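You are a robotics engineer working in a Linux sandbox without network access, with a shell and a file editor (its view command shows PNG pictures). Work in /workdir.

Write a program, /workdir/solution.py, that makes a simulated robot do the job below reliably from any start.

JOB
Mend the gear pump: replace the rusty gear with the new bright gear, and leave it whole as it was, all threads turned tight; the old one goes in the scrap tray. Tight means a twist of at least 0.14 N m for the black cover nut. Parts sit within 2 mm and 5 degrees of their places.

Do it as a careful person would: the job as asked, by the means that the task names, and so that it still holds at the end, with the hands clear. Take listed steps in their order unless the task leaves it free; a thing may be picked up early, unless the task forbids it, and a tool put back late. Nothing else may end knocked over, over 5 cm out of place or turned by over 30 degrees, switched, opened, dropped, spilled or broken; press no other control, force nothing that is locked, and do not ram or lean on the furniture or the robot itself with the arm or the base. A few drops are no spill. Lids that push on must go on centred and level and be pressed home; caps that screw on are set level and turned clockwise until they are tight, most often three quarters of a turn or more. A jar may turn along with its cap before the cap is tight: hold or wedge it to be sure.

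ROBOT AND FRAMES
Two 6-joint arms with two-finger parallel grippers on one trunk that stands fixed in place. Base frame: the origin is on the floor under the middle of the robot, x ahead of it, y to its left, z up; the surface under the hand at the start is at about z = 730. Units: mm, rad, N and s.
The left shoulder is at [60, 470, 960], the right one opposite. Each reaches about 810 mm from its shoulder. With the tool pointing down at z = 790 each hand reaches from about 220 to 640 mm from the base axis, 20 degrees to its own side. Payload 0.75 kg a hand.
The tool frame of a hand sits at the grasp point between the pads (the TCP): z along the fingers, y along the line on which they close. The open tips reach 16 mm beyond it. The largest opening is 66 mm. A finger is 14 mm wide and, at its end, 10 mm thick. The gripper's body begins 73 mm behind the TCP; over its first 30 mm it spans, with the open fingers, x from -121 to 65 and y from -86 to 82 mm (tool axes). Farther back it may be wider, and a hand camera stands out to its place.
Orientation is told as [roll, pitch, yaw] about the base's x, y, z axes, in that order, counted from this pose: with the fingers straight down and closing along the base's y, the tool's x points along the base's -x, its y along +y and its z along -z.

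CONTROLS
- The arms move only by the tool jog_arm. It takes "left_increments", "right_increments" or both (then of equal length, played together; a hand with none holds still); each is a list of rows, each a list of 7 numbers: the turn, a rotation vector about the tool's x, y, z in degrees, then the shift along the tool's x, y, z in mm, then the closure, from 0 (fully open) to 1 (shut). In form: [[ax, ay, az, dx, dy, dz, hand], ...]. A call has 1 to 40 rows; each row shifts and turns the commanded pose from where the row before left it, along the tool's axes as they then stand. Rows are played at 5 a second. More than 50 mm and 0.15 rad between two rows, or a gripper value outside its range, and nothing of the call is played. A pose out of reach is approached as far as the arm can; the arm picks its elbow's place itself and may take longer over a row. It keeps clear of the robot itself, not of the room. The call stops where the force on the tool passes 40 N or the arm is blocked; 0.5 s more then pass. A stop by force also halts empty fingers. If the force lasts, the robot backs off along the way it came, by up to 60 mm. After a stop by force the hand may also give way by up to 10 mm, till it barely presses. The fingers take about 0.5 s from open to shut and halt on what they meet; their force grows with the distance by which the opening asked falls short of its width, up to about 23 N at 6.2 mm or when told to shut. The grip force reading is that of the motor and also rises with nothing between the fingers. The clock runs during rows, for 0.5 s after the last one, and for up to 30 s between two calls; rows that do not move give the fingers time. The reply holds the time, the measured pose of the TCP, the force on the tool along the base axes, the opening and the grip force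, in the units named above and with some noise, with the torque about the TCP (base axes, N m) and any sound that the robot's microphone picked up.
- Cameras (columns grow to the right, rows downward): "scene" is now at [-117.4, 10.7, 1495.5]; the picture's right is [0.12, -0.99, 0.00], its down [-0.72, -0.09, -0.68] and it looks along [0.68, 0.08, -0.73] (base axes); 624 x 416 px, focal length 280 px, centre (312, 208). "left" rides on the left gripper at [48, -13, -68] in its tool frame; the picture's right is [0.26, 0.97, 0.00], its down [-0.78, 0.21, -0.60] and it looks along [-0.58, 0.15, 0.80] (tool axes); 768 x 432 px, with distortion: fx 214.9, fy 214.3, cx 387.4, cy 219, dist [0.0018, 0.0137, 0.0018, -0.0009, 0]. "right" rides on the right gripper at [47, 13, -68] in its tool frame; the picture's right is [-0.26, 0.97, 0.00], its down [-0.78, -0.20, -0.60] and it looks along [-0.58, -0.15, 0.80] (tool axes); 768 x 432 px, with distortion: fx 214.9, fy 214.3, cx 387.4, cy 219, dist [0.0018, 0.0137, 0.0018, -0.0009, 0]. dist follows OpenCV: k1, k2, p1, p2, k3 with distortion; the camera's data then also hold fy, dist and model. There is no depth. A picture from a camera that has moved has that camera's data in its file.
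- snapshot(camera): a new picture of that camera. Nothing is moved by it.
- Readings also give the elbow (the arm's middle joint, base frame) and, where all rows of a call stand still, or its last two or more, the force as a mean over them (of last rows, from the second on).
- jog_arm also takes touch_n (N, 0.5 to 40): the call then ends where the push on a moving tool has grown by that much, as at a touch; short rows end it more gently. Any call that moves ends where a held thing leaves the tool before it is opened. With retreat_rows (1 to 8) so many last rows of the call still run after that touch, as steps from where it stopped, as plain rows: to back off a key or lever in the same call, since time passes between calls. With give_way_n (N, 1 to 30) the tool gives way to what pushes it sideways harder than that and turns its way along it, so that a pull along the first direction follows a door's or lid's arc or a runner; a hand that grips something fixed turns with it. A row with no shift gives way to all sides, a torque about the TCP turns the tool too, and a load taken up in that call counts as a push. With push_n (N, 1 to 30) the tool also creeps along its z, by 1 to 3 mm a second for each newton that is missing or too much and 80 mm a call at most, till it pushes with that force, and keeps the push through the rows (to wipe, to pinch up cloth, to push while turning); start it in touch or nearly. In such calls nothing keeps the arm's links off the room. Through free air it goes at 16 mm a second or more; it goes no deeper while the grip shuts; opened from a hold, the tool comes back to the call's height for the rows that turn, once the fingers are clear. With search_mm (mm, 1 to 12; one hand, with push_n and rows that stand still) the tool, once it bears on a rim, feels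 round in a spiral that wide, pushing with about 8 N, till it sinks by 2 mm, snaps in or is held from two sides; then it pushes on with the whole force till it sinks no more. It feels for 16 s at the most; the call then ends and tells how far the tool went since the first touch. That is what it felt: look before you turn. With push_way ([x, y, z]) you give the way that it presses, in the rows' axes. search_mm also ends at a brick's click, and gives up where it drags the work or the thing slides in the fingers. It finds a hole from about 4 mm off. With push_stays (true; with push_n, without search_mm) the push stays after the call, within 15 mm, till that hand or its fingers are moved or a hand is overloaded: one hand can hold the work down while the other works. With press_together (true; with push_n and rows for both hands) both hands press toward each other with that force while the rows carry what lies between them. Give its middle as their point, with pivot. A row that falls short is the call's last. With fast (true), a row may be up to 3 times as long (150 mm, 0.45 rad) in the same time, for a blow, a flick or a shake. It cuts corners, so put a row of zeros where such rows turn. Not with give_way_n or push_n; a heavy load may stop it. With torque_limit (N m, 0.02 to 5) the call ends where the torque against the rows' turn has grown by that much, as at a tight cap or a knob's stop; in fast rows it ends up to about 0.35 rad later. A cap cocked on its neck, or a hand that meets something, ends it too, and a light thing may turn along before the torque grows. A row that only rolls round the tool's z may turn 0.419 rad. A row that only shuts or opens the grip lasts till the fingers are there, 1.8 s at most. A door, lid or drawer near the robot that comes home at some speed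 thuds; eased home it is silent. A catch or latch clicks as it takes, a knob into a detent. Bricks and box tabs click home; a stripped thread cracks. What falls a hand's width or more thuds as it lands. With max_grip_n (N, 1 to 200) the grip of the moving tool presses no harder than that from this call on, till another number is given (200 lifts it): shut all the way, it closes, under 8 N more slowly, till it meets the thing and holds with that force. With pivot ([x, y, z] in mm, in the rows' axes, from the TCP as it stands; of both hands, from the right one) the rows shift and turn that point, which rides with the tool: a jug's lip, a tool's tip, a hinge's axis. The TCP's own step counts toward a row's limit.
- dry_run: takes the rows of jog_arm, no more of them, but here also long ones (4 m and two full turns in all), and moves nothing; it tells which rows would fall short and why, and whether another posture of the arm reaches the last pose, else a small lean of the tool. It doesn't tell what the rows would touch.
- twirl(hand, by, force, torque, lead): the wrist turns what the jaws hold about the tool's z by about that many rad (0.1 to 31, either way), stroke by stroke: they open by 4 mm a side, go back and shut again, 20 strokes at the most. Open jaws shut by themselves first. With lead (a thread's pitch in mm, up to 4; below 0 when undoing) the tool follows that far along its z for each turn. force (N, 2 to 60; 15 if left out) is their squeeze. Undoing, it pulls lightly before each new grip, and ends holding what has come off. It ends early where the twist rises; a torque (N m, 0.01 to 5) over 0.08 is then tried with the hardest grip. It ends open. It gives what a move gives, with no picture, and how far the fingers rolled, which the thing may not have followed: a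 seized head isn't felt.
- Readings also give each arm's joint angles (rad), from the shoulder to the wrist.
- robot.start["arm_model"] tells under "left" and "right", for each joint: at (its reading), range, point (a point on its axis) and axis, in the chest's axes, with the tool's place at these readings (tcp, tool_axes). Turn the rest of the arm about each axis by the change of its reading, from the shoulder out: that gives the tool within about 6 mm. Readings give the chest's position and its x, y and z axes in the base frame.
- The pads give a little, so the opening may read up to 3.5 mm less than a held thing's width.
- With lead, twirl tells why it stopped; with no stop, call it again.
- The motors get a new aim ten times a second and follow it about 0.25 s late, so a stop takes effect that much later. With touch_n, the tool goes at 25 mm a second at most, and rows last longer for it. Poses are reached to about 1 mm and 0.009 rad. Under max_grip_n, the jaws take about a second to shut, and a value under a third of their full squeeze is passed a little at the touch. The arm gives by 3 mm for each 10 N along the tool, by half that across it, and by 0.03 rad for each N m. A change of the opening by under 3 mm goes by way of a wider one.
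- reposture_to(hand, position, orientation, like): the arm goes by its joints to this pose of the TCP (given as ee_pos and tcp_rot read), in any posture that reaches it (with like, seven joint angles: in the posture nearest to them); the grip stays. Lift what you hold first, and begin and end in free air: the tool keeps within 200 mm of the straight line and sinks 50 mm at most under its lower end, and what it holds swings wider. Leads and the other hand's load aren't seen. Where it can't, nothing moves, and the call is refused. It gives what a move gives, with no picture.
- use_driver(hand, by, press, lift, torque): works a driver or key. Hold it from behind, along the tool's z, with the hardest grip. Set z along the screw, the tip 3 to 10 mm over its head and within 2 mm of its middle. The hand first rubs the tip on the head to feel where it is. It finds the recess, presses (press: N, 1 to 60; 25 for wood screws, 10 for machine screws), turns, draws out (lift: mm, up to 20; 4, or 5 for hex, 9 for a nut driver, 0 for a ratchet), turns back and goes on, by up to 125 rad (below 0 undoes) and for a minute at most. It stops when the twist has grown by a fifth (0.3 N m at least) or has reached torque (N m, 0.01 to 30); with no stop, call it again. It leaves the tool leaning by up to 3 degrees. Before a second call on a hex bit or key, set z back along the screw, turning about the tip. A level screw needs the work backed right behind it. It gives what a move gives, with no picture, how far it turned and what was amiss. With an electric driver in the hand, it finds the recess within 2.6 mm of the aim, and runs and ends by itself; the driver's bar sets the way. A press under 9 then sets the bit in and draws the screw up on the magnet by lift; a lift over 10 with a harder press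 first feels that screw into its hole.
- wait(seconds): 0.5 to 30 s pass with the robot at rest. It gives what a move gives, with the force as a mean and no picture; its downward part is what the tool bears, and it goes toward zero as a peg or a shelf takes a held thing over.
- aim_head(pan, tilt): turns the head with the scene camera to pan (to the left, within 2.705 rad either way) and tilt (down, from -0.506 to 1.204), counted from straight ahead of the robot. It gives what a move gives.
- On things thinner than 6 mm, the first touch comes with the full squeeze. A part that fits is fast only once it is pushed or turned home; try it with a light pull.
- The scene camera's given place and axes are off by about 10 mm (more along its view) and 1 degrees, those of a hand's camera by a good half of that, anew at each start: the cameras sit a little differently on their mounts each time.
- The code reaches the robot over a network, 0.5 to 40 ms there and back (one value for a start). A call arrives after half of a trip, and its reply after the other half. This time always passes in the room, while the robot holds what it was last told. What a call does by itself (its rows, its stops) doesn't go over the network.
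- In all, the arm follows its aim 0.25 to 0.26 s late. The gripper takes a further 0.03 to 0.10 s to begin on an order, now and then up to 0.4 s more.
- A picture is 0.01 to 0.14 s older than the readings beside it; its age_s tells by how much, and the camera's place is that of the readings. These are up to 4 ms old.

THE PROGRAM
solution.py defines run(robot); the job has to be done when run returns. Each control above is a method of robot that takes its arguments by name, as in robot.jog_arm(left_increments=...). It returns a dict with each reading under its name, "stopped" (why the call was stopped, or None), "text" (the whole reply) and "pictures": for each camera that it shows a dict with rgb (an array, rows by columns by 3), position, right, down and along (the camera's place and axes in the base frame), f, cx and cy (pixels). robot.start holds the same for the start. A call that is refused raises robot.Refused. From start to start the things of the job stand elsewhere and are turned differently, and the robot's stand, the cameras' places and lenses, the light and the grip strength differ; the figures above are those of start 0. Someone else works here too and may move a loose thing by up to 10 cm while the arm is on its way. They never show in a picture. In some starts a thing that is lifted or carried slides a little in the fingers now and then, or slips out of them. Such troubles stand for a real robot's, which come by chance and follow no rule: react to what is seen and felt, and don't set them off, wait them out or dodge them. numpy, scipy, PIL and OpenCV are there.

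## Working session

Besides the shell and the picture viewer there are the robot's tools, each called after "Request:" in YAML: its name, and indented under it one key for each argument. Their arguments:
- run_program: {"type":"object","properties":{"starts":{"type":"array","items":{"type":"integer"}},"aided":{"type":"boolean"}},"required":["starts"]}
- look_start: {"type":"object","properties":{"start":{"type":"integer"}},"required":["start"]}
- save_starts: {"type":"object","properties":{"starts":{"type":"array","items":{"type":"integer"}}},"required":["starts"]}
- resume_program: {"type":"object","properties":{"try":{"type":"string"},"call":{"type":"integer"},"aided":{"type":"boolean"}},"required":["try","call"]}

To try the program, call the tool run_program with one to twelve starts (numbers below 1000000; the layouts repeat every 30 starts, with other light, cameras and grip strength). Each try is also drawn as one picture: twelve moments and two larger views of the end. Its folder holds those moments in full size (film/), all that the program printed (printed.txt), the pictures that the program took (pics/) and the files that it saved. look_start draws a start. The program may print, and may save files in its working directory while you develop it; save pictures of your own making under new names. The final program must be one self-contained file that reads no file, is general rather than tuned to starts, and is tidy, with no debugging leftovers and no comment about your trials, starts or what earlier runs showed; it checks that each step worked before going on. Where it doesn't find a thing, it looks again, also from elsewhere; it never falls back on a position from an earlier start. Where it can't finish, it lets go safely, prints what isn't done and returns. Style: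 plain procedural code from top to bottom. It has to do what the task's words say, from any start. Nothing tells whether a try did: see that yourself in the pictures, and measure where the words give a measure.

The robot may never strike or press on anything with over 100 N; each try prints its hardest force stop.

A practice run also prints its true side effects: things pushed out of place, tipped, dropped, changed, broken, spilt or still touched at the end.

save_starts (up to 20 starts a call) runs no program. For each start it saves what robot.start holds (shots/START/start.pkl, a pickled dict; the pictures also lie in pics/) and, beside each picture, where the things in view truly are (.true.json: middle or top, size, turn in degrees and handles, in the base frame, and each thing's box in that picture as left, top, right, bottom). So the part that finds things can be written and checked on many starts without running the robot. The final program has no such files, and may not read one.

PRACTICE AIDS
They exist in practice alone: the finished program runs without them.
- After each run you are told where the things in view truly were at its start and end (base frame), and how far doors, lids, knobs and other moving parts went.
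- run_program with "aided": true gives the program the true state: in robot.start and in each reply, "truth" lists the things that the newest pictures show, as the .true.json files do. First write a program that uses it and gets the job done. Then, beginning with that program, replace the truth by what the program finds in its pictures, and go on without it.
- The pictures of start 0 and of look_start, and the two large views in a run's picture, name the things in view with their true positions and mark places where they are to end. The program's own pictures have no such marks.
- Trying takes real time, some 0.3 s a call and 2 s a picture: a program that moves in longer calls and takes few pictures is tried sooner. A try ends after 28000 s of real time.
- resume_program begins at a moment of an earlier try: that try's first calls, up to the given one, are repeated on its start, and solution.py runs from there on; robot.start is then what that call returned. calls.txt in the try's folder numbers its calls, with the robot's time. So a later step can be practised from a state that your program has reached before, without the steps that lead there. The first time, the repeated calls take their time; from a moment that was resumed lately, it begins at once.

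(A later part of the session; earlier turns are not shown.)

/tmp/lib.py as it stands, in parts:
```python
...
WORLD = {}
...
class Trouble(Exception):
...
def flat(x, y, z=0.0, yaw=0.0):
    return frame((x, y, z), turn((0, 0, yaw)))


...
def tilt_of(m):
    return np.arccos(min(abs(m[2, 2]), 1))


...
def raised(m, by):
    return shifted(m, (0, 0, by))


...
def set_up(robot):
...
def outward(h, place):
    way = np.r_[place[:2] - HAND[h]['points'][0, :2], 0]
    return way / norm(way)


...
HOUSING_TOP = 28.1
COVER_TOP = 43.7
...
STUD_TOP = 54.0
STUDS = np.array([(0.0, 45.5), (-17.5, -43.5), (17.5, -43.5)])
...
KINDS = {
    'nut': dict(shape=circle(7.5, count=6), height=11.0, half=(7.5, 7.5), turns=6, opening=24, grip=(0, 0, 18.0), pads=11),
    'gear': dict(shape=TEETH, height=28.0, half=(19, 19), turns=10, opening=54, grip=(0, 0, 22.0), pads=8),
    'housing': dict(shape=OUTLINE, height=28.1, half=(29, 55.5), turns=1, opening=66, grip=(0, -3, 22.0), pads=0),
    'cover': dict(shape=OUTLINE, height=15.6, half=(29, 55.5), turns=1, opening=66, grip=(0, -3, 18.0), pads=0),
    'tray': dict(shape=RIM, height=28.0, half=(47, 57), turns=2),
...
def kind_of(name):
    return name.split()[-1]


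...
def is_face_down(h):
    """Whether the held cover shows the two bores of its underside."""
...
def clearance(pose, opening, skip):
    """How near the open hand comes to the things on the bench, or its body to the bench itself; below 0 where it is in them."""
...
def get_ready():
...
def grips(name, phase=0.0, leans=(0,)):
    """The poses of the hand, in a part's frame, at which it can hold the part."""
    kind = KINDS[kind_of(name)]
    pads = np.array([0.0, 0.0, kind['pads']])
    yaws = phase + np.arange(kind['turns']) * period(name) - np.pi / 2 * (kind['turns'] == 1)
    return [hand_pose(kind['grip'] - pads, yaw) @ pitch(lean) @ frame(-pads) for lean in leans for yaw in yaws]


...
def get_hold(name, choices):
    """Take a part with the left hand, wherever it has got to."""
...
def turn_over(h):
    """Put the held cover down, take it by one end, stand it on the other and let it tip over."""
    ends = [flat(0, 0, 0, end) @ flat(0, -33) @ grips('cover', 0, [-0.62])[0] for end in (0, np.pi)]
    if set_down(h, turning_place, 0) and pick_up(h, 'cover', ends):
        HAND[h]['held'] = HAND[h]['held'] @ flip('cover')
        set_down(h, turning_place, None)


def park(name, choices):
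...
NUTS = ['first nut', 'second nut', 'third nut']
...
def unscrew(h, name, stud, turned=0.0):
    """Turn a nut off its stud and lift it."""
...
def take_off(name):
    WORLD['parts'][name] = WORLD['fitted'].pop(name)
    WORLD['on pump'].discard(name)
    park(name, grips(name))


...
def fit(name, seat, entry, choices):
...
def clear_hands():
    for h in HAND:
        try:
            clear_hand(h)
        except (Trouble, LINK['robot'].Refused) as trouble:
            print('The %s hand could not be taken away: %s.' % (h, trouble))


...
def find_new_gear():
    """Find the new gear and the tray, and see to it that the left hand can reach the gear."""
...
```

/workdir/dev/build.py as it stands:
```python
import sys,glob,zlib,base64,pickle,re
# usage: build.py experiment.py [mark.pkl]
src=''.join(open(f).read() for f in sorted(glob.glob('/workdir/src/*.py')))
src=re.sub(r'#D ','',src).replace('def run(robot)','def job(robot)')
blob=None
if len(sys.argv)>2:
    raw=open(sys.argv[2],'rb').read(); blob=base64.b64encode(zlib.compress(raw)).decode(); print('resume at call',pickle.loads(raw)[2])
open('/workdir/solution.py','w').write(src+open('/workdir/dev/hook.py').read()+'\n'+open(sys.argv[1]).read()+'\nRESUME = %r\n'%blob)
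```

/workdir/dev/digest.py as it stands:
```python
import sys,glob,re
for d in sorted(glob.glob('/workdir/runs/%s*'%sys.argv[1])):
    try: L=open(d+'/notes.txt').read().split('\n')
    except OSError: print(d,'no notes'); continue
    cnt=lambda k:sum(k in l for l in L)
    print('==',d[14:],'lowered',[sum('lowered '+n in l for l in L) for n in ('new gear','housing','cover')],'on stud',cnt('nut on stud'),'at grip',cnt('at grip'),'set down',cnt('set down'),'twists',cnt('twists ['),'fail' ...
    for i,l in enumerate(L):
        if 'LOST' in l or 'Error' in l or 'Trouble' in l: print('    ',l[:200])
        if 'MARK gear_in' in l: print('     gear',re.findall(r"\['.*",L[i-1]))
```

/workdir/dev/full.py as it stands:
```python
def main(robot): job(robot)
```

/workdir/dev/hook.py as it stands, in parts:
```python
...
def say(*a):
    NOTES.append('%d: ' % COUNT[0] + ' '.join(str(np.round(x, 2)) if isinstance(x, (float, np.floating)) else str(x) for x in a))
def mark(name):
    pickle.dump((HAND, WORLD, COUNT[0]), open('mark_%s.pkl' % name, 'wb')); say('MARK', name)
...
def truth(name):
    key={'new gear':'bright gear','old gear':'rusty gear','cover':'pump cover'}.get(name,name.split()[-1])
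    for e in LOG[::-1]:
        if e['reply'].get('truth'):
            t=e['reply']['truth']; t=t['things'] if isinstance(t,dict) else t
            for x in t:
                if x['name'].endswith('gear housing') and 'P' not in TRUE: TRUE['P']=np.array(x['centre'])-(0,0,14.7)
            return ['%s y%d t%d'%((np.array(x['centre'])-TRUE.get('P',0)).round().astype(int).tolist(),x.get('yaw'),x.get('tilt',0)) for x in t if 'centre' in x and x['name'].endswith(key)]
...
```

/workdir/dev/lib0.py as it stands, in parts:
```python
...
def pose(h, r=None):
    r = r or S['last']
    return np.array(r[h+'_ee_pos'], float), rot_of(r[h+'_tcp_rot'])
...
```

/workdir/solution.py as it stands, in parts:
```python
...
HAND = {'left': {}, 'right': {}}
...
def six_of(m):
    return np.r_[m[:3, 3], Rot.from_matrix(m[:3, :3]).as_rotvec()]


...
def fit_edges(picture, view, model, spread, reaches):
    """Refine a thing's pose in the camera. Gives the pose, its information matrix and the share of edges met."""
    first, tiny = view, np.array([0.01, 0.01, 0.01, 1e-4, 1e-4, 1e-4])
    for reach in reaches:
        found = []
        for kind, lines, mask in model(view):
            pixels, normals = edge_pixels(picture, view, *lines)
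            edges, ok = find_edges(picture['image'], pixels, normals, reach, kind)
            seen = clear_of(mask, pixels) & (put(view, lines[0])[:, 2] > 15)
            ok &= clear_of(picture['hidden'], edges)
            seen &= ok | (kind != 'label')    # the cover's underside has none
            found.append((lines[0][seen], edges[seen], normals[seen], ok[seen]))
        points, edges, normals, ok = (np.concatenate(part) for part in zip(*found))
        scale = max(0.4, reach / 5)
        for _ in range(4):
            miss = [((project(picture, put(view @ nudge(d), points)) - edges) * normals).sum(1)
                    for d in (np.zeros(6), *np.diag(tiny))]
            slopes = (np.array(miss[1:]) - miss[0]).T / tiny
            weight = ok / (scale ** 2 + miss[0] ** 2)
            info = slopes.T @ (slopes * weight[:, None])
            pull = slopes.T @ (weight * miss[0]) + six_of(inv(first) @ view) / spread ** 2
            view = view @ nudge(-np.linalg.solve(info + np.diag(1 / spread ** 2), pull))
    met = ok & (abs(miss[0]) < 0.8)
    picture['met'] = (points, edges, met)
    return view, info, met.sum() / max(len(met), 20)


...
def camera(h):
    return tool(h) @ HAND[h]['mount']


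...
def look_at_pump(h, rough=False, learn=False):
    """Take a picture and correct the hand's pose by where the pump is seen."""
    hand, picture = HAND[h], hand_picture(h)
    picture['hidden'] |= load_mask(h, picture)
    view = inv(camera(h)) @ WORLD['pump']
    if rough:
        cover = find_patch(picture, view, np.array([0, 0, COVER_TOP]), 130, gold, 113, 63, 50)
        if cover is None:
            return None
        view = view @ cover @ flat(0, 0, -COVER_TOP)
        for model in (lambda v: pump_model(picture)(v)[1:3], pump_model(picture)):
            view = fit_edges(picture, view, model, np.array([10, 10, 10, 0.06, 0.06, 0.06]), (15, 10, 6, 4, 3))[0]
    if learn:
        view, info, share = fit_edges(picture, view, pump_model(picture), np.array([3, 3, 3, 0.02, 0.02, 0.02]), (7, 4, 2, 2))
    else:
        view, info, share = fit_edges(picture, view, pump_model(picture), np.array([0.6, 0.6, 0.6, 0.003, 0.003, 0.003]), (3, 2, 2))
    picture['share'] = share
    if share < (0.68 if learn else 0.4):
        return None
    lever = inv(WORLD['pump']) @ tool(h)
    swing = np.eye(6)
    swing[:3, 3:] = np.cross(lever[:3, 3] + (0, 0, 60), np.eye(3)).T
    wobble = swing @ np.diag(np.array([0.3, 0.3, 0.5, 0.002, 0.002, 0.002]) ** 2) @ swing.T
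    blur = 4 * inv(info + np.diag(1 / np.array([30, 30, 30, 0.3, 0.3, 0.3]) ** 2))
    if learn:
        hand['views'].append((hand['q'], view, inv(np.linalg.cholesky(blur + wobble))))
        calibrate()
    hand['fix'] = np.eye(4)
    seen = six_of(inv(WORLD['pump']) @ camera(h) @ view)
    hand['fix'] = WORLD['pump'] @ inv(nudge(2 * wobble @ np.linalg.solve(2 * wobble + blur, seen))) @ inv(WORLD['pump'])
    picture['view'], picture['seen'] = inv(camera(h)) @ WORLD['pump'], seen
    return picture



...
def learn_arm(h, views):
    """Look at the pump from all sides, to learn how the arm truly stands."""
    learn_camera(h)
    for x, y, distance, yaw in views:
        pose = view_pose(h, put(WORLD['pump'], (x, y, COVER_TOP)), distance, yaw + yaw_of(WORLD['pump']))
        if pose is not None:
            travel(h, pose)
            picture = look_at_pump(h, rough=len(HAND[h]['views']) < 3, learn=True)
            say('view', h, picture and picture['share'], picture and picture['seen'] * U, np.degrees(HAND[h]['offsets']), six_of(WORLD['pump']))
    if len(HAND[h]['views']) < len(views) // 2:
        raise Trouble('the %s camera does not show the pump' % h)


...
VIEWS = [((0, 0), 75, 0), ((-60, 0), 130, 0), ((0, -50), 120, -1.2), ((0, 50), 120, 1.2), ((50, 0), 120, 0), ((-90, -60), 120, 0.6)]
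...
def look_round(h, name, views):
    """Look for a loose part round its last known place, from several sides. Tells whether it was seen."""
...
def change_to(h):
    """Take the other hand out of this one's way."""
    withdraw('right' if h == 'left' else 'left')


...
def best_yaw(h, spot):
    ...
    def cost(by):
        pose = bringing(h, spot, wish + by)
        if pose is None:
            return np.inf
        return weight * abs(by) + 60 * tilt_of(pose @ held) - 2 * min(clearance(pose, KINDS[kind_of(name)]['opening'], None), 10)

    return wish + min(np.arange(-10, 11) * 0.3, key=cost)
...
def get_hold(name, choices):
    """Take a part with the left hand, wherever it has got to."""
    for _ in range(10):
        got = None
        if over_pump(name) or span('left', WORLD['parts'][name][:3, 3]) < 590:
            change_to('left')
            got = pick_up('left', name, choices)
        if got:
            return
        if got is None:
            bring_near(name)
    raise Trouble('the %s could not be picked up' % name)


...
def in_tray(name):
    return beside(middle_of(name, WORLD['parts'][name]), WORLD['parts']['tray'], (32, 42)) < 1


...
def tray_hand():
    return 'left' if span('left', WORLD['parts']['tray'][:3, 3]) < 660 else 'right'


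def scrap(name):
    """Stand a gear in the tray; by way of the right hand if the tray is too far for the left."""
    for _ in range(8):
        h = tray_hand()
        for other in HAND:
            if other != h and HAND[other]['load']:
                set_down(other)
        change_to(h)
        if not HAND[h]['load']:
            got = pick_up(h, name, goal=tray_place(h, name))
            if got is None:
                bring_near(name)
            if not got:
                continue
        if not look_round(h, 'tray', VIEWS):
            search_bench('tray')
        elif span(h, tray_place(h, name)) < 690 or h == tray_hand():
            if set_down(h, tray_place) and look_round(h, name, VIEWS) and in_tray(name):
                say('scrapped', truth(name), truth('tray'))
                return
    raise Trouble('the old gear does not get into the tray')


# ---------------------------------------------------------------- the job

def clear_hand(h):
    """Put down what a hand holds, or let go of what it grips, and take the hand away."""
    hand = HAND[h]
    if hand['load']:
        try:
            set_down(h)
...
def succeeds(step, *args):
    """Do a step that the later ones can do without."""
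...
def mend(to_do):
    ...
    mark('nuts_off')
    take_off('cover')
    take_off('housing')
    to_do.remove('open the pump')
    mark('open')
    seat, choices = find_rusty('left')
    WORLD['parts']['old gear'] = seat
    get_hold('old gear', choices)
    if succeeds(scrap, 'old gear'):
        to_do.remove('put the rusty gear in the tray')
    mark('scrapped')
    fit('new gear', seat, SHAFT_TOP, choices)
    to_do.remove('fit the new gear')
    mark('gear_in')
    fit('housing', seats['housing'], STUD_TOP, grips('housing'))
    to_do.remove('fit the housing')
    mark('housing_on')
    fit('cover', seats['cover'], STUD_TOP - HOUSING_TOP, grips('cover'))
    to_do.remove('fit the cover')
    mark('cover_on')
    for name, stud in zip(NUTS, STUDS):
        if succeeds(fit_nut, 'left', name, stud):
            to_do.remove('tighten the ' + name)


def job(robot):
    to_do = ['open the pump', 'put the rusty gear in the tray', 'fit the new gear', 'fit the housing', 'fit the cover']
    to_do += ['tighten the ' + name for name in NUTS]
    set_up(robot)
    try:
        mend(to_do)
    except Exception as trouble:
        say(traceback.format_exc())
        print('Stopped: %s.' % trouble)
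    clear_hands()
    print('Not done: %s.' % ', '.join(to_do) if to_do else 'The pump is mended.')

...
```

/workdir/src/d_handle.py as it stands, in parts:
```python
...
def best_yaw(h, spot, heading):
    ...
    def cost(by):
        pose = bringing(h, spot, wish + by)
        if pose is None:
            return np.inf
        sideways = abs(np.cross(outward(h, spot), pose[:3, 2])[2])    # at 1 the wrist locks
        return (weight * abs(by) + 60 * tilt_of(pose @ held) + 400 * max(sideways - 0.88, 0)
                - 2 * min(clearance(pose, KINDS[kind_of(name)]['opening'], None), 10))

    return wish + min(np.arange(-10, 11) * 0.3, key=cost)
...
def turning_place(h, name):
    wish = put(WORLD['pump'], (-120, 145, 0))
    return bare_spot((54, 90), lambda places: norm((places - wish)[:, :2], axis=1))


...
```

```bash
cd /workdir && python - <<'EOF'
import sys; sys.path.insert(0,'dev'); from ed import *
sub('d_handle',"""        sideways = abs(np.cross(outward(h, spot), pose[:3, 2])[2])    # at 1 the wrist locks
        return (weight * abs(by) + 60 * tilt_of(pose @ held) + 400 * max(sideways - 0.88, 0)
                - 2 * min(clearance(pose, KINDS[kind_of(name)]['opening'], None), 10))
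""","""        return weight * abs(by) + 60 * tilt_of(pose @ held) - 2 * min(clearance(pose, KINDS[kind_of(name)]['opening'], None), 10)
""")
sub('d_handle',"(-120, 145, 0)","(-115, 138, 0)")
EOF
cat > dev/e22.py <<'EOF'
def right_up(name):
    for _ in range(6):
        get_hold(name, grips(name))
        if name != 'cover' or not is_face_down('left'): return
        turn_over('left'); say('RESULT after flip', truth('cover'))
    raise Trouble('not turned')
def main(robot):
    set_up(robot); get_ready(); find_new_gear(); pump = WORLD['pump']
    seats = {'housing': pump, 'cover': raised(pump, HOUSING_TOP)}
    WORLD['fitted'].update(seats, **{name: pump @ flat(*stud, COVER_TOP) for name, stud in zip(NUTS, STUDS)})
    for name, stud in zip(NUTS, STUDS):
        unscrew('left', name, stud); park(name, grips(name))
    take_off('cover'); mark('cover_off')
    try:
        for k in range(2):
            right_up('cover'); turn_over('left'); say('RESULT after flip', truth('cover'))
        fit('cover', seats['cover'], STUD_TOP - HOUSING_TOP, grips('cover')); say('RESULT fitted', truth('cover'))
    except Trouble as t:
        say('RESULT failed', t, truth('cover'))
    clear_hands()
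EOF
python dev/build.py dev/e22.py
```

```text
(no output)
```

Request:
run_program:
  starts: [243,254,230,244]
  aided: true

```text
start 243: the program ran to its end; ended at 1263 s after 753 calls; force stops 0; side effects: none; picture: runs/035_start243/film.png
truly, at the start (base frame, mm): bright gear middle [553.0, 39.0, 764.0], turned -68.0 degrees; blue gear housing middle [475.0, 170.0, 792.0], turned -90.0 degrees; gold pump cover middle [475.0, 170.0, 814.0], turned -90.0 degrees; black cover nut middle [475.0, 216.0, 827.0], turned -90.0 degrees; black cover nut middle [457.0, 127.0, 827.0], turned -90.0 degrees; black cover nut middle [492.0, 127.0, 827.0], turned -90.0 degrees; scrap tray top [410.0, -31.0, 734.0], turned 121.0 degrees; yellow nut driver middle [545.0, 330.0, 804.0], turned -90.0 degrees; scrap tray middle [410.0, -31.0, 744.0], turned 121.0 degrees; forged piston middle [365.0, -241.0, 791.0], turned -90.0 degrees; black guide plate middle [343.0, 578.0, 764.0], turned -90.0 degrees; gear carton middle [553.0, 39.0, 740.0], turned -68.0 degrees; rocker stud middle [335.0, 638.0, 761.0], turned 90.0 degrees; red pin button middle [365.0, -347.0, 747.0], turned 90.0 degrees; rocker stud middle [335.0, 674.0, 761.0], turned 90.0 degrees; steel wrist pin middle [365.0, -395.0, 769.0], turned 90.0 degrees
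truly, at the end (base frame, mm): bright gear middle [281.0, -51.0, 744.0], turned -137.0 degrees; blue gear housing middle [475.0, 171.0, 792.0], turned -90.0 degrees; gold pump cover middle [475.0, 171.0, 814.0], turned -90.0 degrees; scrap tray top [410.0, -31.0, 734.0], turned 121.0 degrees; steel wrist pin middle [365.0, -395.0, 769.0], turned 90.0 degrees; forged piston middle [365.0, -241.0, 791.0], turned -90.0 degrees; red pin button middle [365.0, -347.0, 747.0], turned 90.0 degrees; black guide plate middle [343.0, 578.0, 764.0], turned -90.0 degrees; yellow nut driver middle [545.0, 330.0, 804.0], turned -90.0 degrees; rocker stud middle [335.0, 638.0, 761.0], turned 90.0 degrees; rocker stud middle [335.0, 674.0, 761.0], turned 90.0 degrees; bushed connecting rod middle [365.0, -602.0, 742.0], turned -90.0 degrees; silver spring retainer middle [335.0, 715.0, 758.0], turned 90.0 degrees; scrap tray middle [410.0, -31.0, 744.0], turned 121.0 degrees
calls 753 cpu 293

start 254: the program ran to its end; ended at 1240 s after 837 calls; force stops 0; side effects: none; picture: runs/035_start254/film.png
truly, at the start (base frame, mm): bright gear middle [417.0, -117.0, 764.0], turned -56.0 degrees; blue gear housing middle [425.0, 120.0, 792.0], turned -90.0 degrees; gold pump cover middle [425.0, 120.0, 814.0], turned -90.0 degrees; black cover nut middle [425.0, 166.0, 827.0], turned -90.0 degrees; black cover nut middle [407.0, 77.0, 827.0], turned -90.0 degrees; black cover nut middle [442.0, 77.0, 827.0], turned -90.0 degrees; scrap tray top [326.0, 6.0, 734.0], turned 111.0 degrees; scrap tray middle [326.0, 6.0, 744.0], turned 111.0 degrees; gear carton middle [417.0, -117.0, 740.0], turned -56.0 degrees; forged piston middle [315.0, -291.0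, 791.0], turned -90.0 degrees; yellow nut driver middle [495.0, 280.0, 804.0], turned -90.0 degrees; gear pump leaflet middle [643.0, 159.0, 863.0], turned -88.0 degrees; black guide plate middle [293.0, 528.0, 764.0], turned -90.0 degrees; red pin button middle [315.0, -397.0, 747.0], turned 90.0 degrees
truly, at the end (base frame, mm): bright gear middle [429.0, -113.0, 764.0], turned -59.0 degrees; blue gear housing middle [425.0, 121.0, 792.0], turned -90.0 degrees; gold pump cover middle [425.0, 120.0, 814.0], turned -90.0 degrees; scrap tray top [326.0, 6.0, 734.0], turned 111.0 degrees; forged piston middle [315.0, -291.0, 791.0], turned -90.0 degrees; steel wrist pin middle [315.0, -445.0, 769.0], turned 90.0 degrees; red pin button middle [315.0, -397.0, 747.0], turned 90.0 degrees; black guide plate middle [293.0, 528.0, 764.0], turned -90.0 degrees; yellow nut driver middle [495.0, 280.0, 804.0], turned -90.0 degrees; rocker stud middle [285.0, 588.0, 761.0], turned 90.0 degrees; rocker stud middle [285.0, 624.0, 761.0], turned 90.0 degrees; silver spring retainer middle [285.0, 665.0, 758.0], turned 90.0 degrees; gear carton middle [420.0, -118.0, 740.0], turned -58.0 degrees; bushed connecting rod middle [315.0, -652.0, 742.0], turned -90.0 degrees; black valve spring middle [285.0, 757.0, 771.0], turned 90.0 degrees; scrap tray middle [326.0, 6.0, 744.0], turned 111.0 degrees
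calls 837 cpu 134

start 230: the program ran to its end; ended at 1088 s after 771 calls; force stops 0; side effects: none; picture: runs/035_start230/film.png
truly, at the start (base frame, mm): bright gear middle [439.0, -98.0, 764.0], turned -117.0 degrees; blue gear housing middle [425.0, 71.0, 792.0], turned -90.0 degrees; gold pump cover middle [425.0, 71.0, 814.0], turned -90.0 degrees; black cover nut middle [425.0, 116.0, 827.0], turned -90.0 degrees; black cover nut middle [407.0, 27.0, 827.0], turned -90.0 degrees; black cover nut middle [442.0, 27.0, 827.0], turned -90.0 degrees; scrap tray top [310.0, -70.0, 734.0], turned -128.0 degrees; scrap tray middle [310.0, -70.0, 744.0], turned -128.0 degrees; yellow nut driver middle [495.0, 230.0, 804.0], turned -90.0 degrees; gear carton middle [439.0, -98.0, 740.0], turned -117.0 degrees; forged piston middle [315.0, -341.0, 791.0], turned -90.0 degrees
truly, at the end (base frame, mm): bright gear middle [281.0, 46.0, 744.0], turned -95.0 degrees; blue gear housing middle [425.0, 71.0, 792.0], turned -90.0 degrees; gold pump cover middle [425.0, 70.0, 814.0], turned -89.0 degrees; scrap tray top [310.0, -70.0, 734.0], turned -128.0 degrees; forged piston middle [315.0, -341.0, 791.0], turned -90.0 degrees; black guide plate middle [293.0, 478.0, 764.0], turned -90.0 degrees; red pin button middle [315.0, -447.0, 747.0], turned 90.0 degrees; steel wrist pin middle [315.0, -495.0, 769.0], turned 90.0 degrees; rocker stud middle [285.0, 538.0, 761.0], turned 90.0 degrees; rocker stud middle [285.0, 574.0, 761.0], turned 90.0 degrees; silver spring retainer middle [285.0, 615.0, 758.0], turned 90.0 degrees; yellow nut driver middle [495.0, 230.0, 804.0], turned -90.0 degrees; scrap tray middle [310.0, -70.0, 744.0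], turned -128.0 degrees; gear carton middle [439.0, -98.0, 740.0], turned -117.0 degrees; black valve spring middle [285.0, 707.0, 771.0], turned 90.0 degrees; black valve spring middle [285.0, 755.0, 771.0], turned 90.0 degrees
calls 771 cpu 99

start 244: the program ran to its end; ended at 1254 s after 897 calls; force stops 0; side effects: none; picture: runs/035_start244/film.png
truly, at the start (base frame, mm): bright gear middle [417.0, -73.0, 764.0], turned -78.0 degrees; blue gear housing middle [475.0, 120.0, 792.0], turned -90.0 degrees; gold pump cover middle [475.0, 120.0, 814.0], turned -90.0 degrees; black cover nut middle [475.0, 166.0, 827.0], turned -90.0 degrees; black cover nut middle [457.0, 77.0, 827.0], turned -90.0 degrees; black cover nut middle [492.0, 77.0, 827.0], turned -90.0 degrees; scrap tray top [575.0, -168.0, 734.0], turned -12.0 degrees; yellow nut driver middle [545.0, 280.0, 804.0], turned -90.0 degrees; gear carton middle [417.0, -73.0, 740.0], turned -78.0 degrees; forged piston middle [365.0, -291.0, 791.0], turned -90.0 degrees; black guide plate middle [343.0, 528.0, 764.0], turned -90.0 degrees
truly, at the end (base frame, mm): bright gear middle [277.0, -52.0, 744.0], turned -115.0 degrees; blue gear housing middle [475.0, 121.0, 792.0], turned -90.0 degrees; gold pump cover middle [475.0, 121.0, 814.0], turned -90.0 degrees; scrap tray top [575.0, -168.0, 734.0], turned -12.0 degrees; forged piston middle [365.0, -291.0, 791.0], turned -90.0 degrees; steel wrist pin middle [365.0, -445.0, 769.0], turned 90.0 degrees; red pin button middle [365.0, -397.0, 747.0], turned 90.0 degrees; black guide plate middle [343.0, 528.0, 764.0], turned -90.0 degrees; rocker stud middle [335.0, 588.0, 761.0], turned 90.0 degrees; rocker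 stud middle [335.0, 624.0, 761.0], turned 90.0 degrees; yellow nut driver middle [545.0, 280.0, 804.0], turned -90.0 degrees; silver spring retainer middle [335.0, 665.0, 758.0], turned 90.0 degrees; gear carton middle [418.0, -74.0, 740.0], turned -78.0 degrees; scrap tray middle [575.0, -168.0, 744.0], turned -12.0 degrees; bushed connecting rod middle [365.0, -652.0, 742.0], turned -90.0 degrees; black valve spring middle [335.0, 757.0, 771.0], turned 90.0 degrees
truly, parts that move: light switch rocker turns from -7 (shut) to 7 (open) degrees: 7 at the start, 7 to 7 on the way, 7 at the end
calls 897 cpu 129
```

```bash
cd /workdir; grep -H -E "RESULT|LOST|no way|bad width" runs/035*/notes.txt | cut -c1-200; python dev/digest.py 035; sed -n 1,60p runs/035_start254/notes.txt | grep -v view | cut -c1-230 | head -40
```

```text
runs/035_start230/notes.txt:446: RESULT after flip ['[-107, 170, -40] y-112 t180']
runs/035_start230/notes.txt:522: RESULT after flip ['[-101, 177, -40] y-115 t0']
runs/035_start230/notes.txt:595: RESULT after flip ['[-106, 169, -40] y-112 t180']
runs/035_start230/notes.txt:769: RESULT fitted ['[0, -1, 37] y-89 t0']
runs/035_start243/notes.txt:357: LOST cover [-40.81  59.41  96.55   0.3   -0.53 -58.62] ['[-51, 11, 6] y-26 t59']
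runs/035_start243/notes.txt:534: LOST cover [-114.82  172.86  162.13  -28.05   27.94   85.31] ['[-109, 200, -34] y-74 t6']
runs/035_start243/notes.txt:536: RESULT after flip ['[-109, 200, -34] y-74 t6']
runs/035_start243/notes.txt:624: RESULT after flip ['[-131, 201, -40] y-39 t180']
runs/035_start243/notes.txt:751: RESULT fitted ['[0, 1, 37] y-90 t0']
runs/035_start244/notes.txt:472: RESULT after flip ['[-160, 184, -40] y-49 t180']
runs/035_start244/notes.txt:559: RESULT after flip ['[-174, 212, -40] y-58 t0']
runs/035_start244/notes.txt:650: RESULT after flip ['[-165, 205, -40] y-58 t180']
runs/035_start244/notes.txt:895: RESULT fitted ['[0, 1, 37] y-90 t0']
runs/035_start254/notes.txt:77: LOST new gear [ -75.43 -123.55   41.36    8.83  -10.6    77.62] ['[4, -233, -13] y-59 t0']
runs/035_start254/notes.txt:436: RESULT after flip ['[-104, 172, -40] y-106 t180']
runs/035_start254/notes.txt:476: RESULT after flip ['[-165, 57, -40] y-90 t180']
runs/035_start254/notes.txt:564: LOST cover [-116.76  136.18    6.12   -1.23    1.59  -90.41] ['[-113, 148, -40] y-74 t180']
runs/035_start254/notes.txt:566: RESULT after flip ['[-113, 148, -40] y-74 t180']
runs/035_start254/notes.txt:642: RESULT after flip ['[-101, 175, -40] y-110 t0']
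runs/035_start254/notes.txt:717: RESULT after flip ['[-94, 164, -40] y-127 t180']
runs/035_start254/notes.txt:835: RESULT fitted ['[0, 0, 37] y-90 t0']
== 035_start230 lowered [0, 0, 10] on stud 0 at grip 11 set down 13 twists 0 fail 0 regrip 0 blind 0 noload 0
== 035_start243 lowered [0, 0, 1] on stud 0 at grip 11 set down 12 twists 0 fail 0 regrip 1 blind 8 noload 0
     357: LOST cover [-40.81  59.41  96.55   0.3   -0.53 -58.62] ['[-51, 11, 6] y-26 t59']
     534: LOST cover [-114.82  172.86  162.13  -28.05   27.94   85.31] ['[-109, 200, -34] y-74 t6']
== 035_start244 lowered [0, 0, 2] on stud 0 at grip 13 set down 15 twists 0 fail 0 regrip 1 blind 2 noload 0
== 035_start254 lowered [0, 0, 1] on stud 0 at grip 15 set down 14 twists 0 fail 0 regrip 2 blind 1 noload 0
     77: LOST new gear [ -75.43 -123.55   41.36    8.83  -10.6    77.62] ['[4, -233, -13] y-59 t0']
     564: LOST cover [-116.76  136.18    6.12   -1.23    1.59  -90.41] ['[-113, 148, -40] y-74 t180']
10: fingers left 0.75 [ 48.99 -13.05 -66.55]
35: fingers right 0.94 [ 52.52  11.49 -74.84]
52: tall [(array([ 72.63, 155.95]), (22, 22)), (array([ -86.85, -602.66]), array([22.5, 21. ])), (array([  -7.35, -494.66]), array([138., 129.])), (array([ -91.35, -520.16]), array([18. , 28.5])), (array([-127.35,  411.34]), array
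54: sight new gear [(1.0, array([  -5.26, -236.32,  -13.33]), 34, 0), (0.94, array([  -3.72, -236.79,  -17.67]), 34, 0)] ['[-8, -237, -13] y-56 t0']
56: sight new gear [(1.0, array([  -4.4 , -234.88,  -13.94]), 34, 0)] ['[-8, -237, -13] y-56 t0']
70: at grip new gear [ 0.24  0.65 -0.15 -0.14 -0.01  0.22] [  -5.82 -237.02   -6.02    6.32  -12.86   51.25]
73: load new gear 1.0 [-0.02  0.1   0.21] [ 3.96 -0.08 22.58]
75: load new gear 1.0 [-0.    0.01 -0.  ] [ 3.92 -0.09 22.65]
77: LOST new gear [ -75.43 -123.55   41.36    8.83  -10.6    77.62] ['[4, -233, -13] y-59 t0']
94: turned 300.0 12.0 [ -0.15  45.74  66.36   0.15  -0.05 119.42]
99: turned 600.0 12.4 [  0.18  45.46  67.31  -0.05  -0.01 118.73]
106: turned 900.0 12.1 [  0.11  45.52  68.79   0.02  -0.02 118.33]
113: turned 1200.0 12.0 [  0.25  46.63  68.79   0.22  -0.06 118.04]
118: turned 1500.0 12.3 [  0.43  45.1   69.26  -0.21  -0.11 117.3 ]
122: turned 1800.0 12.3 [  0.81  45.4   70.74  -0.2   -0.12 117.25]
132: turned 2100.0 12.3 [  0.69  45.04  71.01  -0.19   0.01 117.7 ]
141: turned 2400.0 11.9 [  0.8   45.4   70.74  -0.21  -0.11 119.25]
147: load first nut 0.9 [-0.72 -0.36 -0.12] [-0.55  0.39 19.91]
149: load first nut 0.9 [-0.06 -0.71 -0.41] [-0.65  0.38 21.3 ]
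160: load first nut 0.9 [-0.2   0.14 -0.23] [-0.52  0.4  21.18]
160: set down first nut [-0.57 -0.12 -0.11] 0.23 [-126.11  250.2   -26.19   -1.14    1.1    -0.54]
180: regrip [-0.11  0.28  2.44]
183: turned 297.42 12.0 [-17.2  -44.55  65.3   -0.21  -0.17 117.84]
189: turned 597.42 12.0 [-17.72 -42.65  66.35   0.33  -0.27 117.57]
193: turned 897.25 12.4 [-17.31 -44.43  66.91  -0.14  -0.19 117.55]
198: turned 1197.25 11.8 [-16.83 -43.66  68.48  -0.12  -0.13 117.06]
203: turned 1497.25 12.3 [-16.82 -44.23  70.09  -0.22   0.03 116.81]
208: turned 1797.25 12.3 [-16.53 -43.71  70.66  -0.14  -0.19 116.47]
216: turned 2097.25 11.9 [-16.65 -43.85  71.71  -0.19  -0.11 116.89]
226: turned 2397.25 12.3 [-17.35 -43.63  70.09   0.04  -0.05 117.21]
234: load second nut 0.9 [-0.24 -0.45 -0.3 ] [ 0.01  0.28 19.4 ]
236: load second nut 0.9 [-0.17 -0.86 -0.27] [-0.22  0.31 21.02]
247: load second nut 0.9 [-0.4   0.01 -0.25] [-0.24  0.37 21.17]
247: set down second nut [ 1.91  0.21 -0.45] 0.41 [-87.25 250.05 -26.53  -0.41   1.32  -0.25]
264: turned 300.0 12.3 [ 17.53 -43.68  64.29  -0.32  -0.15 119.04]
268: turned 600.0 12.2 [ 17.8  -44.5   67.75  -0.22  -0.04 119.47]
272: turned 900.0 12.0 [ 18.55 -43.71  68.33  -0.16  -0.06 119.7 ]
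276: turned 1200.0 12.1 [ 17.88 -43.02  67.75   0.11  -0.13 120.11]
280: turned 1500.0 12.1 [ 17.81 -42.95  69.36  -0.02  -0.09 120.51]
285: turned 1800.0 12.2 [ 17.8  -43.96  70.52  -0.19  -0.18 120.02]
```

```bash
cd /workdir && awk -F: '$1>=595' runs/035_start230/notes.txt | cut -c1-220; echo; awk -F: '$1>=350 && $1<=470' runs/035_start243/notes.txt | cut -c1-220
```

```text
595: RESULT after flip ['[-106, 169, -40] y-112 t180']
597: sight cover [(0.81, array([-103.94,  173.4 ,  -41.64]), -22, 0), (0.66, array([-103.89,  173.49,  -41.6 ]), 158, 0)] ['[-106, 169, -40] y-112 t180']
599: sight cover [(0.91, array([-103.95,  172.37,  -40.11]), -22, 0), (0.69, array([-103.96,  172.37,  -40.06]), 158, 0)] ['[-106, 169, -40] y-112 t180']
610: at grip cover [ 0.35  0.87 -0.55  0.61  0.04  0.41] [-105.42  168.71  -29.37   -0.36   -0.62 -112.48]
613: load cover 0.85 [-0.01  0.5  -0.1 ] [ 3.81  0.08 18.35]
615: load cover 0.84 [-0.02 -0.07 -0.  ] [ 3.83  0.09 18.4 ]
616: bores 0.35 ['[-107, 171, -27] y-112 t179']
618: load cover 0.83 [0.18 0.02 0.04] [ 3.83  0.08 18.39]
629: load cover 0.82 [-0.51  0.43 -0.01] [ 3.92  0.1  18.37]
629: set down cover [-0.51 -0.25 -1.5 ] 0.98 [-117.3   134.95  -29.67   -0.4    -1.43  -90.34]
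634: sight cover [(0.95, array([-116.62,  138.09,  -40.2 ]), 0, 0)] ['[-118, 135, -40] y-90 t180']
636: sight cover [(0.87, array([-116.4 ,  137.35,  -40.02]), 0, 0), (0.68, array([-116.4 ,  137.38,  -40.03]), 180, 0)] ['[-118, 135, -40] y-90 t180']
647: at grip cover [ 0.29 -0.13  0.17 -0.18  0.07 -0.06] [-116.74  173.47  -29.99  -27.78   27.6    86.99]
650: load cover 0.77 [ 0.3  -0.37 -0.1 ] [19.22 -0.12 35.19]
652: load cover 0.76 [ 0.27 -0.01  0.17] [19.31 -0.16 35.15]
655: load cover 0.78 [0.07 0.11 0.11] [28.55 -0.03 22.7 ]
667: load cover 0.75 [-0.46 -0.   -0.26] [28.48 -0.14 22.74]
667: set down cover [ 0.35 -0.07 -0.42] 69.58 [-107.18  158.5    37.93  -72.51  -47.03  -93.86]
672: sight cover [(0.93, array([-101.02,  179.32,  -42.04]), -24, 0), (0.74, array([-99.92, 181.05, -42.72]), 156, 0)] ['[-103, 176, -40] y-113 t0']
674: sight cover [(0.99, array([-100.99,  179.37,  -40.67]), -24, 0), (0.75, array([-100.96,  179.38,  -40.69]), 156, 0)] ['[-103, 176, -40] y-113 t0']
685: at grip cover [ 0.25 -0.3  -0.71  0.29  0.01 -0.1 ] [-102.44  176.91  -29.77   -0.18   -0.3  -113.5 ]
688: load cover 0.94 [-0.05  0.33  0.03] [ 2.95 -0.12 18.45]
690: load cover 0.88 [-0.02  0.02  0.03] [ 2.95 -0.14 18.44]
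691: bores 1.04 ['[-104, 177, -27] y-113 t0']
693: load cover 0.9 [ 0.12 -0.09 -0.04] [ 2.76 -0.14 18.72]
702: lowered cover (0, 0, 0) [ 0.9  -0.21 22.08 -0.01 -0.16 -0.09] [-5.5  5.8  3.2]
703: load cover 0.89 [-0.02  0.01  0.02] [ 2.78 -0.16 18.69]
704:    height 21.88 ['[1, -1, 60] y-90 t0']
710: lowered cover (0, 0, 0) [ 0.85  0.22 21.32 -0.45 -0.29  0.18] [-8.9 12.8  2.5]
711: load cover 0.88 [-0.01 -0.   -0.02] [ 2.78 -0.16 18.68]
712:    height 21.32 ['[0, -1, 59] y-90 t1']
715: lowered cover (0, 0, 0) [ 0.24 -0.32 22.11  0.45  0.24 -0.04] [-2.2  2.   4.8]
716: load cover 0.89 [ 0.05 -0.02  0.05] [ 2.8  -0.16 18.68]
717:    height 22.11 ['[1, -2, 60] y-90 t0']
721: lowered cover (1.2, 0, 1) [ 0.86 -0.39 21.56 -0.72 -0.33  0.18] [ 1.1 -1.7  4.2]
722: load cover 0.88 [-0.06 -0.05 -0.04] [ 2.77 -0.16 18.68]
723:    height 20.95 ['[0, -1, 59] y-90 t1']
725: lowered cover (-1.2, 0, -1) [ 0.59 -0.69 22.7  -0.08 -0.21 -0.44] [0.  0.7 4.5]
726: load cover 0.88 [0.01 0.   0.03] [ 2.77 -0.17 18.69]
727:    height 22.69 ['[1, -2, 60] y-90 t0']
731: lowered cover (0, 1.2, -1) [ 0.2   0.95 20.97 -0.43 -0.23 -0.63] [ 7.2 -5.6  1.3]
732: load cover 0.89 [-0.07  0.17 -0.03] [ 2.79 -0.14 18.7 ]
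733:    height 20.96 ['[0, -1, 59] y-90 t1']
737: lowered cover (0, -1.2, 1) [ 1.84 -2.5  23.24 -0.06 -0.09  0.76] [2.  1.1 5. ]
738: load cover 0.91 [ 0.    0.5  -0.04] [ 2.85 -0.13 18.67]
739:    height 22.17 ['[2, -4, 61] y-89 t0']
747: lowered cover (1.5, 1.5, 2) [ 0.68  1.   11.13  0.1   0.27  0.73] [-9.1  5.9  3.6]
748: load cover 0.91 [-0.03 -0.05  0.01] [ 2.84 -0.15 18.64]
749:    height 11.68 ['[0, -1, 49] y-89 t0']
754: lowered cover (0, 0, 0) [ 0.33  0.39  9.17 -0.54 -0.46  0.59] [-10.7   5.5   1.3]
755: load cover 0.87 [-0.02  0.02  0.07] [ 2.87 -0.15 18.64]
756:    height 8.6 ['[0, -1, 46] y-90 t1']
763: lowered cover (0, 0, 0) [ 0.41  1.04 -1.26  0.21  0.42  0.75] [-6.9  2.5 12.5]
764: load cover 0.71 [-0.34  0.06  0.21] [ 2.9  -0.11 18.26]
765:    height -0.35 ['[0, 0, 37] y-89 t0']
769: sight cover [(0.82, array([ 0.01,  1.04, 35.12]), 0, 0), (0.71, array([ 0.04,  1.08, 35.09]), -180, 0)] ['[0, -1, 37] y-89 t0']
769: RESULT fitted ['[0, -1, 37] y-89 t0']

350: at grip cover [ 0.73 -0.1   1.54  0.12  0.06  0.2 ] [ -1.62  -3.05  44.25  -0.04  -0.14 -90.48]
353: load cover 0.73 [ 0.56  0.18 -0.05] [ 2.69 -0.3  16.52]
355: load cover 0.89 [-0.07 -0.05  0.03] [ 2.74 -0.26 16.59]
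357: LOST cover [-40.81  59.41  96.55   0.3   -0.53 -58.62] ['[-51, 11, 6] y-26 t59']
361: sight cover [] ['[-51, 11, 6] y-26 t59']
363: sight cover [(0.84, array([-51.04,  10.88,   5.83]), 64, 60), (0.82, array([-51.05,  10.88,   5.85]), 64, 60)] ['[-51, 11, 6] y-26 t59']
365: sight cover [] ['[-51, 11, 6] y-26 t59']
367: sight cover [(0.84, array([-52.26,  11.25,   6.1 ]), 63, 60), (0.84, array([-52.31,  11.26,   6.14]), 63, 60)] ['[-51, 11, 6] y-26 t59']
370: sight cover [] ['[-51, 11, 6] y-26 t59']
373: sight cover [] ['[-51, 11, 6] y-26 t59']
375: sight cover [(0.86, array([-51.68,  11.99,   5.82]), 63, 60), (0.86, array([-51.65,  11.98,   5.76]), 63, 60)] ['[-51, 11, 6] y-26 t59']
377: sight cover [] ['[-51, 11, 6] y-26 t59']
379: sight cover [(0.83, array([-52.4 ,  10.79,   5.72]), 63, 60), (0.69, array([-51.85,  10.69,   4.8 ]), 63, 60)] ['[-51, 11, 6] y-26 t59']
382: sight cover [] ['[-51, 11, 6] y-26 t59']
411: at grip cover [ 0.1   0.14 -0.6   0.01  0.1  -0.12] [-59.92  10.09  13.91 -38.24 -14.33 164.96]
414: load cover 0.76 [ 0.02 -0.95 -0.45] [ 8.38  0.29 17.52]
416: load cover 0.75 [-0.   -0.04  0.14] [ 8.34  0.35 17.65]
418: load cover 0.78 [-0.02 -0.25  0.03] [ 8.22  0.29 17.67]
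430: load cover 0.73 [-0.11  0.01  0.04] [ 8.22  0.35 17.93]
430: set down cover [ 0.21 -0.11 -0.75] 0.09 [-118.29  174.71  -28.45   51.32   -0.35  172.03]
435: sight cover [(0.99, array([-120.66,  173.96,  -40.68]), 90, 0), (0.76, array([-120.67,  174.02,  -40.63]), -90, 0)] ['[-120, 174, -40] y0 t0']
437: sight cover [(0.96, array([-120.71,  174.33,  -40.57]), 90, 0), (0.74, array([-120.69,  174.38,  -40.52]), -90, 0)] ['[-120, 174, -40] y0 t0']
448: at grip cover [ 1.37 -0.4   0.92  0.17 -0.02 -0.25] [-119.07  174.71  -31.28   -0.17    0.02   -0.23]
451: load cover 0.94 [-0.46  0.54 -0.28] [ 5.72  0.04 18.91]
453: load cover 0.89 [ 0.17 -0.78 -0.1 ] [ 5.59  0.02 19.03]
455: load cover 0.88 [-0.07 -0.02 -0.  ] [ 5.55  0.07 19.09]
459: load cover 0.93 [-0.1   0.05  0.02] [ 5.57  0.07 19.06]
459: set down cover [-0.1  -0.26 19.56] 0.6 [-116.03  174.46   -8.03   -0.76   -0.42    0.28]
470: load cover 0.93 [ 0.12  0.82 -0.02] [ 5.74  0.02 18.83]
470: set down cover [ 3.33 -0.99 -1.21] 0.52 [-112.53  173.76  -29.19   -0.94   -0.36    0.08]
```

```bash
cd /workdir && grep -n "RESULT" runs/034_start227/notes.txt | cut -c1-200; a=$(grep -n "RESULT dropped cover" runs/034_start227/notes.txt | tail -1 | cut -d: -f1); b=$(grep -n "RESULT failed" runs/034_start227/notes.txt | head -1 | cut -d: -f1); sed -n "${a},${b}p" runs/034_start227/notes.txt | cut -c1-190 | head -70
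```

```text
93:437: RESULT flipped twice ['[-119, 177, -28] y-1 t1']
107:482: RESULT dropped cover [-19.28  27.26 140.42] ['[-93, -15, -24] y-62 t148']
158:653: RESULT failed the cover could not be picked up ['[-117, 175, -40] y-1 t180']
174:727: RESULT dropped housing [-48.55  32.99 145.72] ['[-91, 47, -18] y-97 t90']
190:791: RESULT recovered housing 64 ['[-124, 82, -21] y-2 t180']
202:836: RESULT dropped housing [-63.09  46.2  141.35] ['[-97, 87, -18] y-64 t90']
221:902: RESULT recovered housing 66 ['[-125, 83, -21] y-2 t180']
482: RESULT dropped cover [-19.28  27.26 140.42] ['[-93, -15, -24] y-62 t148']
482: MARK drop_cover0
484: sight cover [(0.76, array([-93.85, -16.06, -25.14]), 29, 28), (0.74, array([-93.94, -16.53, -24.99]), 29, 25)] ['[-93, -15, -24] y-62 t148']
486: sight cover [(0.72, array([-94.04, -14.47, -25.11]), 29, 32), (0.72, array([-94.04, -14.47, -25.11]), 29, 32)] ['[-93, -15, -24] y-62 t148']
488: sight cover [] ['[-93, -15, -24] y-62 t148']
490: sight cover [(0.71, array([-94.09, -14.75, -25.2 ]), 29, 32), (0.58, array([-94.11, -14.67, -25.16]), -151, 32)] ['[-93, -15, -24] y-62 t148']
492: sight cover [(0.7, array([-93.95, -14.54, -24.89]), 29, 32)] ['[-93, -15, -24] y-62 t148']
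494: sight cover [] ['[-93, -15, -24] y-62 t148']
500: at grip cover [-17.7  -10.04 -33.66   0.1    0.07   0.11] [-85.94  25.52  15.82 -47.37 -15.32 -49.63]
504: sight cover [(0.74, array([-94.59, -15.1 , -25.34]), 29, 32)] ['[-93, -15, -24] y-62 t148']
506: sight cover [(0.71, array([-94.05, -15.13, -25.18]), 29, 32)] ['[-93, -15, -24] y-62 t148']
508: sight cover [] ['[-93, -15, -24] y-62 t148']
510: at grip cover [-27.47 -12.93 -50.4    0.29   0.11   0.07] [-76.16  27.71  32.15 -47.72 -15.54 -49.74]
514: sight cover [(0.67, array([-94.61, -14.91, -24.9 ]), 29, 32)] ['[-93, -15, -24] y-62 t148']
516: sight cover [(0.71, array([-93.89, -14.62, -24.78]), 29, 32)] ['[-93, -15, -24] y-62 t148']
518: sight cover [(0.56, array([-94.9 , -16.08, -25.52]), 28, 31)] ['[-93, -15, -24] y-62 t148']
522: at grip cover [-22.05 -10.73 -35.24  -0.34  -0.45  -0.06] [-82.03  24.39  18.19 -45.11 -12.87 -50.02]
526: sight cover [(0.72, array([-94.34, -15.42, -24.3 ]), 29, 33), (0.71, array([-94.34, -15.41, -24.3 ]), 29, 33)] ['[-93, -15, -24] y-62 t148']
528: sight cover [(0.71, array([-94.48, -14.91, -24.85]), 29, 32)] ['[-93, -15, -24] y-62 t148']
530: sight cover [] ['[-93, -15, -24] y-62 t148']
535: at grip cover [-20.39 -11.11 -34.88   0.25   0.19   0.  ] [-83.71  26.25  16.88 -47.71 -15.75 -49.71]
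539: sight cover [(0.71, array([-93.96, -14.97, -24.63]), 29, 32), (0.56, array([-93.95, -15.01, -24.48]), -151, 33)] ['[-93, -15, -24] y-62 t148']
541: sight cover [(0.74, array([-93.75, -14.11, -25.47]), 29, 32)] ['[-93, -15, -24] y-62 t148']
543: sight cover [] ['[-93, -15, -24] y-62 t148']
545: at grip cover [-28.71 -13.79 -54.95   0.59   0.52  -0.38] [-74.69  29.5   36.58 -37.81   2.1  -56.74]
549: sight cover [(0.72, array([-93.32, -14.91, -24.31]), 29, 32)] ['[-93, -15, -24] y-62 t148']
551: sight cover [(0.71, array([-93.94, -14.79, -25.08]), 29, 32), (0.58, array([-93.91, -14.82, -25.  ]), -151, 32)] ['[-93, -15, -24] y-62 t148']
553: sight cover [] ['[-93, -15, -24] y-62 t148']
558: at grip cover [-18.13  -9.65 -34.22   0.23   0.25   0.21] [-85.49  24.89  16.18 -47.51 -15.47 -49.77]
562: sight cover [(0.75, array([-93.78, -14.28, -25.5 ]), 29, 32), (0.74, array([-93.78, -14.29, -25.5 ]), 29, 32)] ['[-93, -15, -24] y-62 t148']
564: sight cover [(0.69, array([-94.1 , -14.96, -24.78]), 29, 32)] ['[-93, -15, -24] y-62 t148']
566: sight cover [] ['[-93, -15, -24] y-62 t148']
568: at grip cover [-28.04 -13.05 -54.96   0.52   0.18  -0.33] [-75.66  27.96  37.23 -38.     2.44 -56.77]
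572: sight cover [(0.73, array([-94.17, -15.06, -24.94]), 29, 32), (0.56, array([-94.16, -15.06, -24.89]), -151, 32)] ['[-93, -15, -24] y-62 t148']
574: sight cover [(0.77, array([-94.47, -14.49, -25.62]), 29, 32), (0.76, array([-94.48, -14.48, -25.62]), 29, 32)] ['[-93, -15, -24] y-62 t148']
576: sight cover [(0.56, array([-96.39, -14.09, -26.15]), -152, 31)] ['[-93, -15, -24] y-62 t148']
593: at grip cover [-5.7  -1.54 -5.95  0.44  0.41 -0.48] [-101.34   19.23  -12.27  -45.81  -15.16  -49.52]
596: load cover None None None
598: load cover None None None
600: load cover None None None
612: load cover None None None
612: set down cover [ 2.05 -0.76 -2.65] 0.41 [-84.38 174.39 -24.44  53.01  -0.31 170.56]
617: sight cover [(0.87, array([-118.34,  175.46,  -41.19]), -91, 0), (0.71, array([-118.34,  175.45,  -41.13]), 89, 0)] ['[-117, 175, -40] y178 t180']
619: sight cover [(0.9, array([-118.47,  175.22,  -40.96]), -91, 0), (0.69, array([-118.48,  175.23,  -40.88]), 89, 0)] ['[-117, 175, -40] y178 t180']
621: sight cover [(0.86, array([-118.37,  174.75,  -40.54]), -91, 0), (0.72, array([-118.39,  174.75,  -40.52]), 89, 0)] ['[-117, 175, -40] y178 t180']
632: at grip cover [-0.1   0.64 -0.05  0.52  0.4   0.13] [-121.28  174.22  -30.29   -0.52   -0.4    -2.24]
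635: load cover 0.88 [ 0.11  0.47 -0.14] [-3.71 -0.02 17.88]
637: load cover 0.88 [ 0.07 -0.   -0.01] [-3.7  -0.01 17.93]
639: load cover 0.8 [-0.11 -0.12  0.09] [-3.72 -0.04 17.88]
650: load cover 0.76 [ 0.51 -0.63 -0.11] [-3.77 -0.06 17.68]
650: set down cover [ 0.3  -0.88 -1.38] 0.5 [-114.67  174.79  -30.68   -0.19   -0.77  178.87]
653: RESULT failed the cover could not be picked up ['[-117, 175, -40] y-1 t180']
```

```bash
cd /workdir && python - <<'EOF'
import sys; sys.path.insert(0,'dev'); from ed import *
sub('d_handle',"""    for _ in range(10):
        got = None""","""    for _ in range(16):
        got = None""")
sub('b_see',"    picture['met'] = (points, edges, met)\n","    #D picture['met'] = (points, edges, met)\n")
sub('b_see',"    picture['share'] = share\n","    #D say('pump view', h, share)\n")
sub('b_see','''    """Take a picture and correct the hand's pose by where the pump is seen."""''','''    """Take a picture and correct the hand's pose by where the pump is seen, if it is."""''')
sub('b_see',"""        if cover is None:
            return None
        view = view @ cover""","""        if cover is None:
            return
        view = view @ cover""")
sub('b_see',"""    if share < (0.68 if learn else 0.4):
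        return None
""","""    if share < (0.68 if learn else 0.4):
        return
""")
sub('b_see',"""    picture['view'], picture['seen'] = inv(camera(h)) @ WORLD['pump'], seen
    return picture
""","""    #D say('   seen', seen * U, np.degrees(hand['offsets']), six_of(WORLD['pump']))
""")
sub('c_task',"""            picture = look_at_pump(h, rough=len(HAND[h]['views']) < 3, learn=True)
            #D say('view', h, picture and picture['share'], picture and picture['seen'] * U, np.degrees(HAND[h]['offsets']), six_of(WORLD['pump']))
""","""            look_at_pump(h, rough=len(HAND[h]['views']) < 3, learn=True)
""")
sub('e_job',"""    raise Trouble('the old gear does not get into the tray')
""","""    raise Trouble('the old gear does not get into the tray')


def keep_scrapped(name):
    \"\"\"Look whether a gear lies in the tray, and put it there if it does not.\"\"\"
    h = tray_hand()
    change_to(h)
    if not (look_round(h, 'tray', VIEWS) and look_round(h, name, VIEWS) and in_tray(name)):
        scrap(name)
""")
sub('e_job',"""    if succeeds(scrap, 'old gear'):
        to_do.remove('put the rusty gear in the tray')
""","""    succeeds(scrap, 'old gear')
""")
sub('e_job',"""            to_do.remove('tighten the ' + name)
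""","""            to_do.remove('tighten the ' + name)
    #D mark('nuts_on')
    keep_scrapped('old gear')
    to_do.remove('see the rusty gear into the tray')
""")
sub('e_job',"'put the rusty gear in the tray', 'fit the new gear'","'see the rusty gear into the tray', 'fit the new gear'")
EOF
cat > dev/final.py <<'EOF'
import glob,re
src=''.join(open(f).read() for f in sorted(glob.glob('/workdir/src/*.py')))
src=''.join(l for l in src.splitlines(True) if not l.lstrip().startswith('#D '))
src=re.sub(r'\n{3,}(?=# -----)','\n\n\n',src).rstrip('\n')+'\n'
open('/workdir/solution.py','w').write(src); compile(src,'s','exec'); print(len(src.splitlines()),'lines')
EOF
python dev/final.py; python -m pyflakes solution.py 2>&1 | head; python - <<'EOF'
import re
s=open('/workdir/solution.py').read()
for n in re.findall(r'^def (\w+)',s,re.M)+re.findall(r'^([A-Z_]+) =',s,re.M):
    if len(re.findall(r'\b%s\b'%n,s))<2: print('unused',n)
print(max(map(len,s.splitlines())), sum(len(l)>130 for l in s.splitlines()))
EOF
python dev/build.py dev/full.py
```

```text
2017 lines
python3.13: No module named pyflakes
165 10
```

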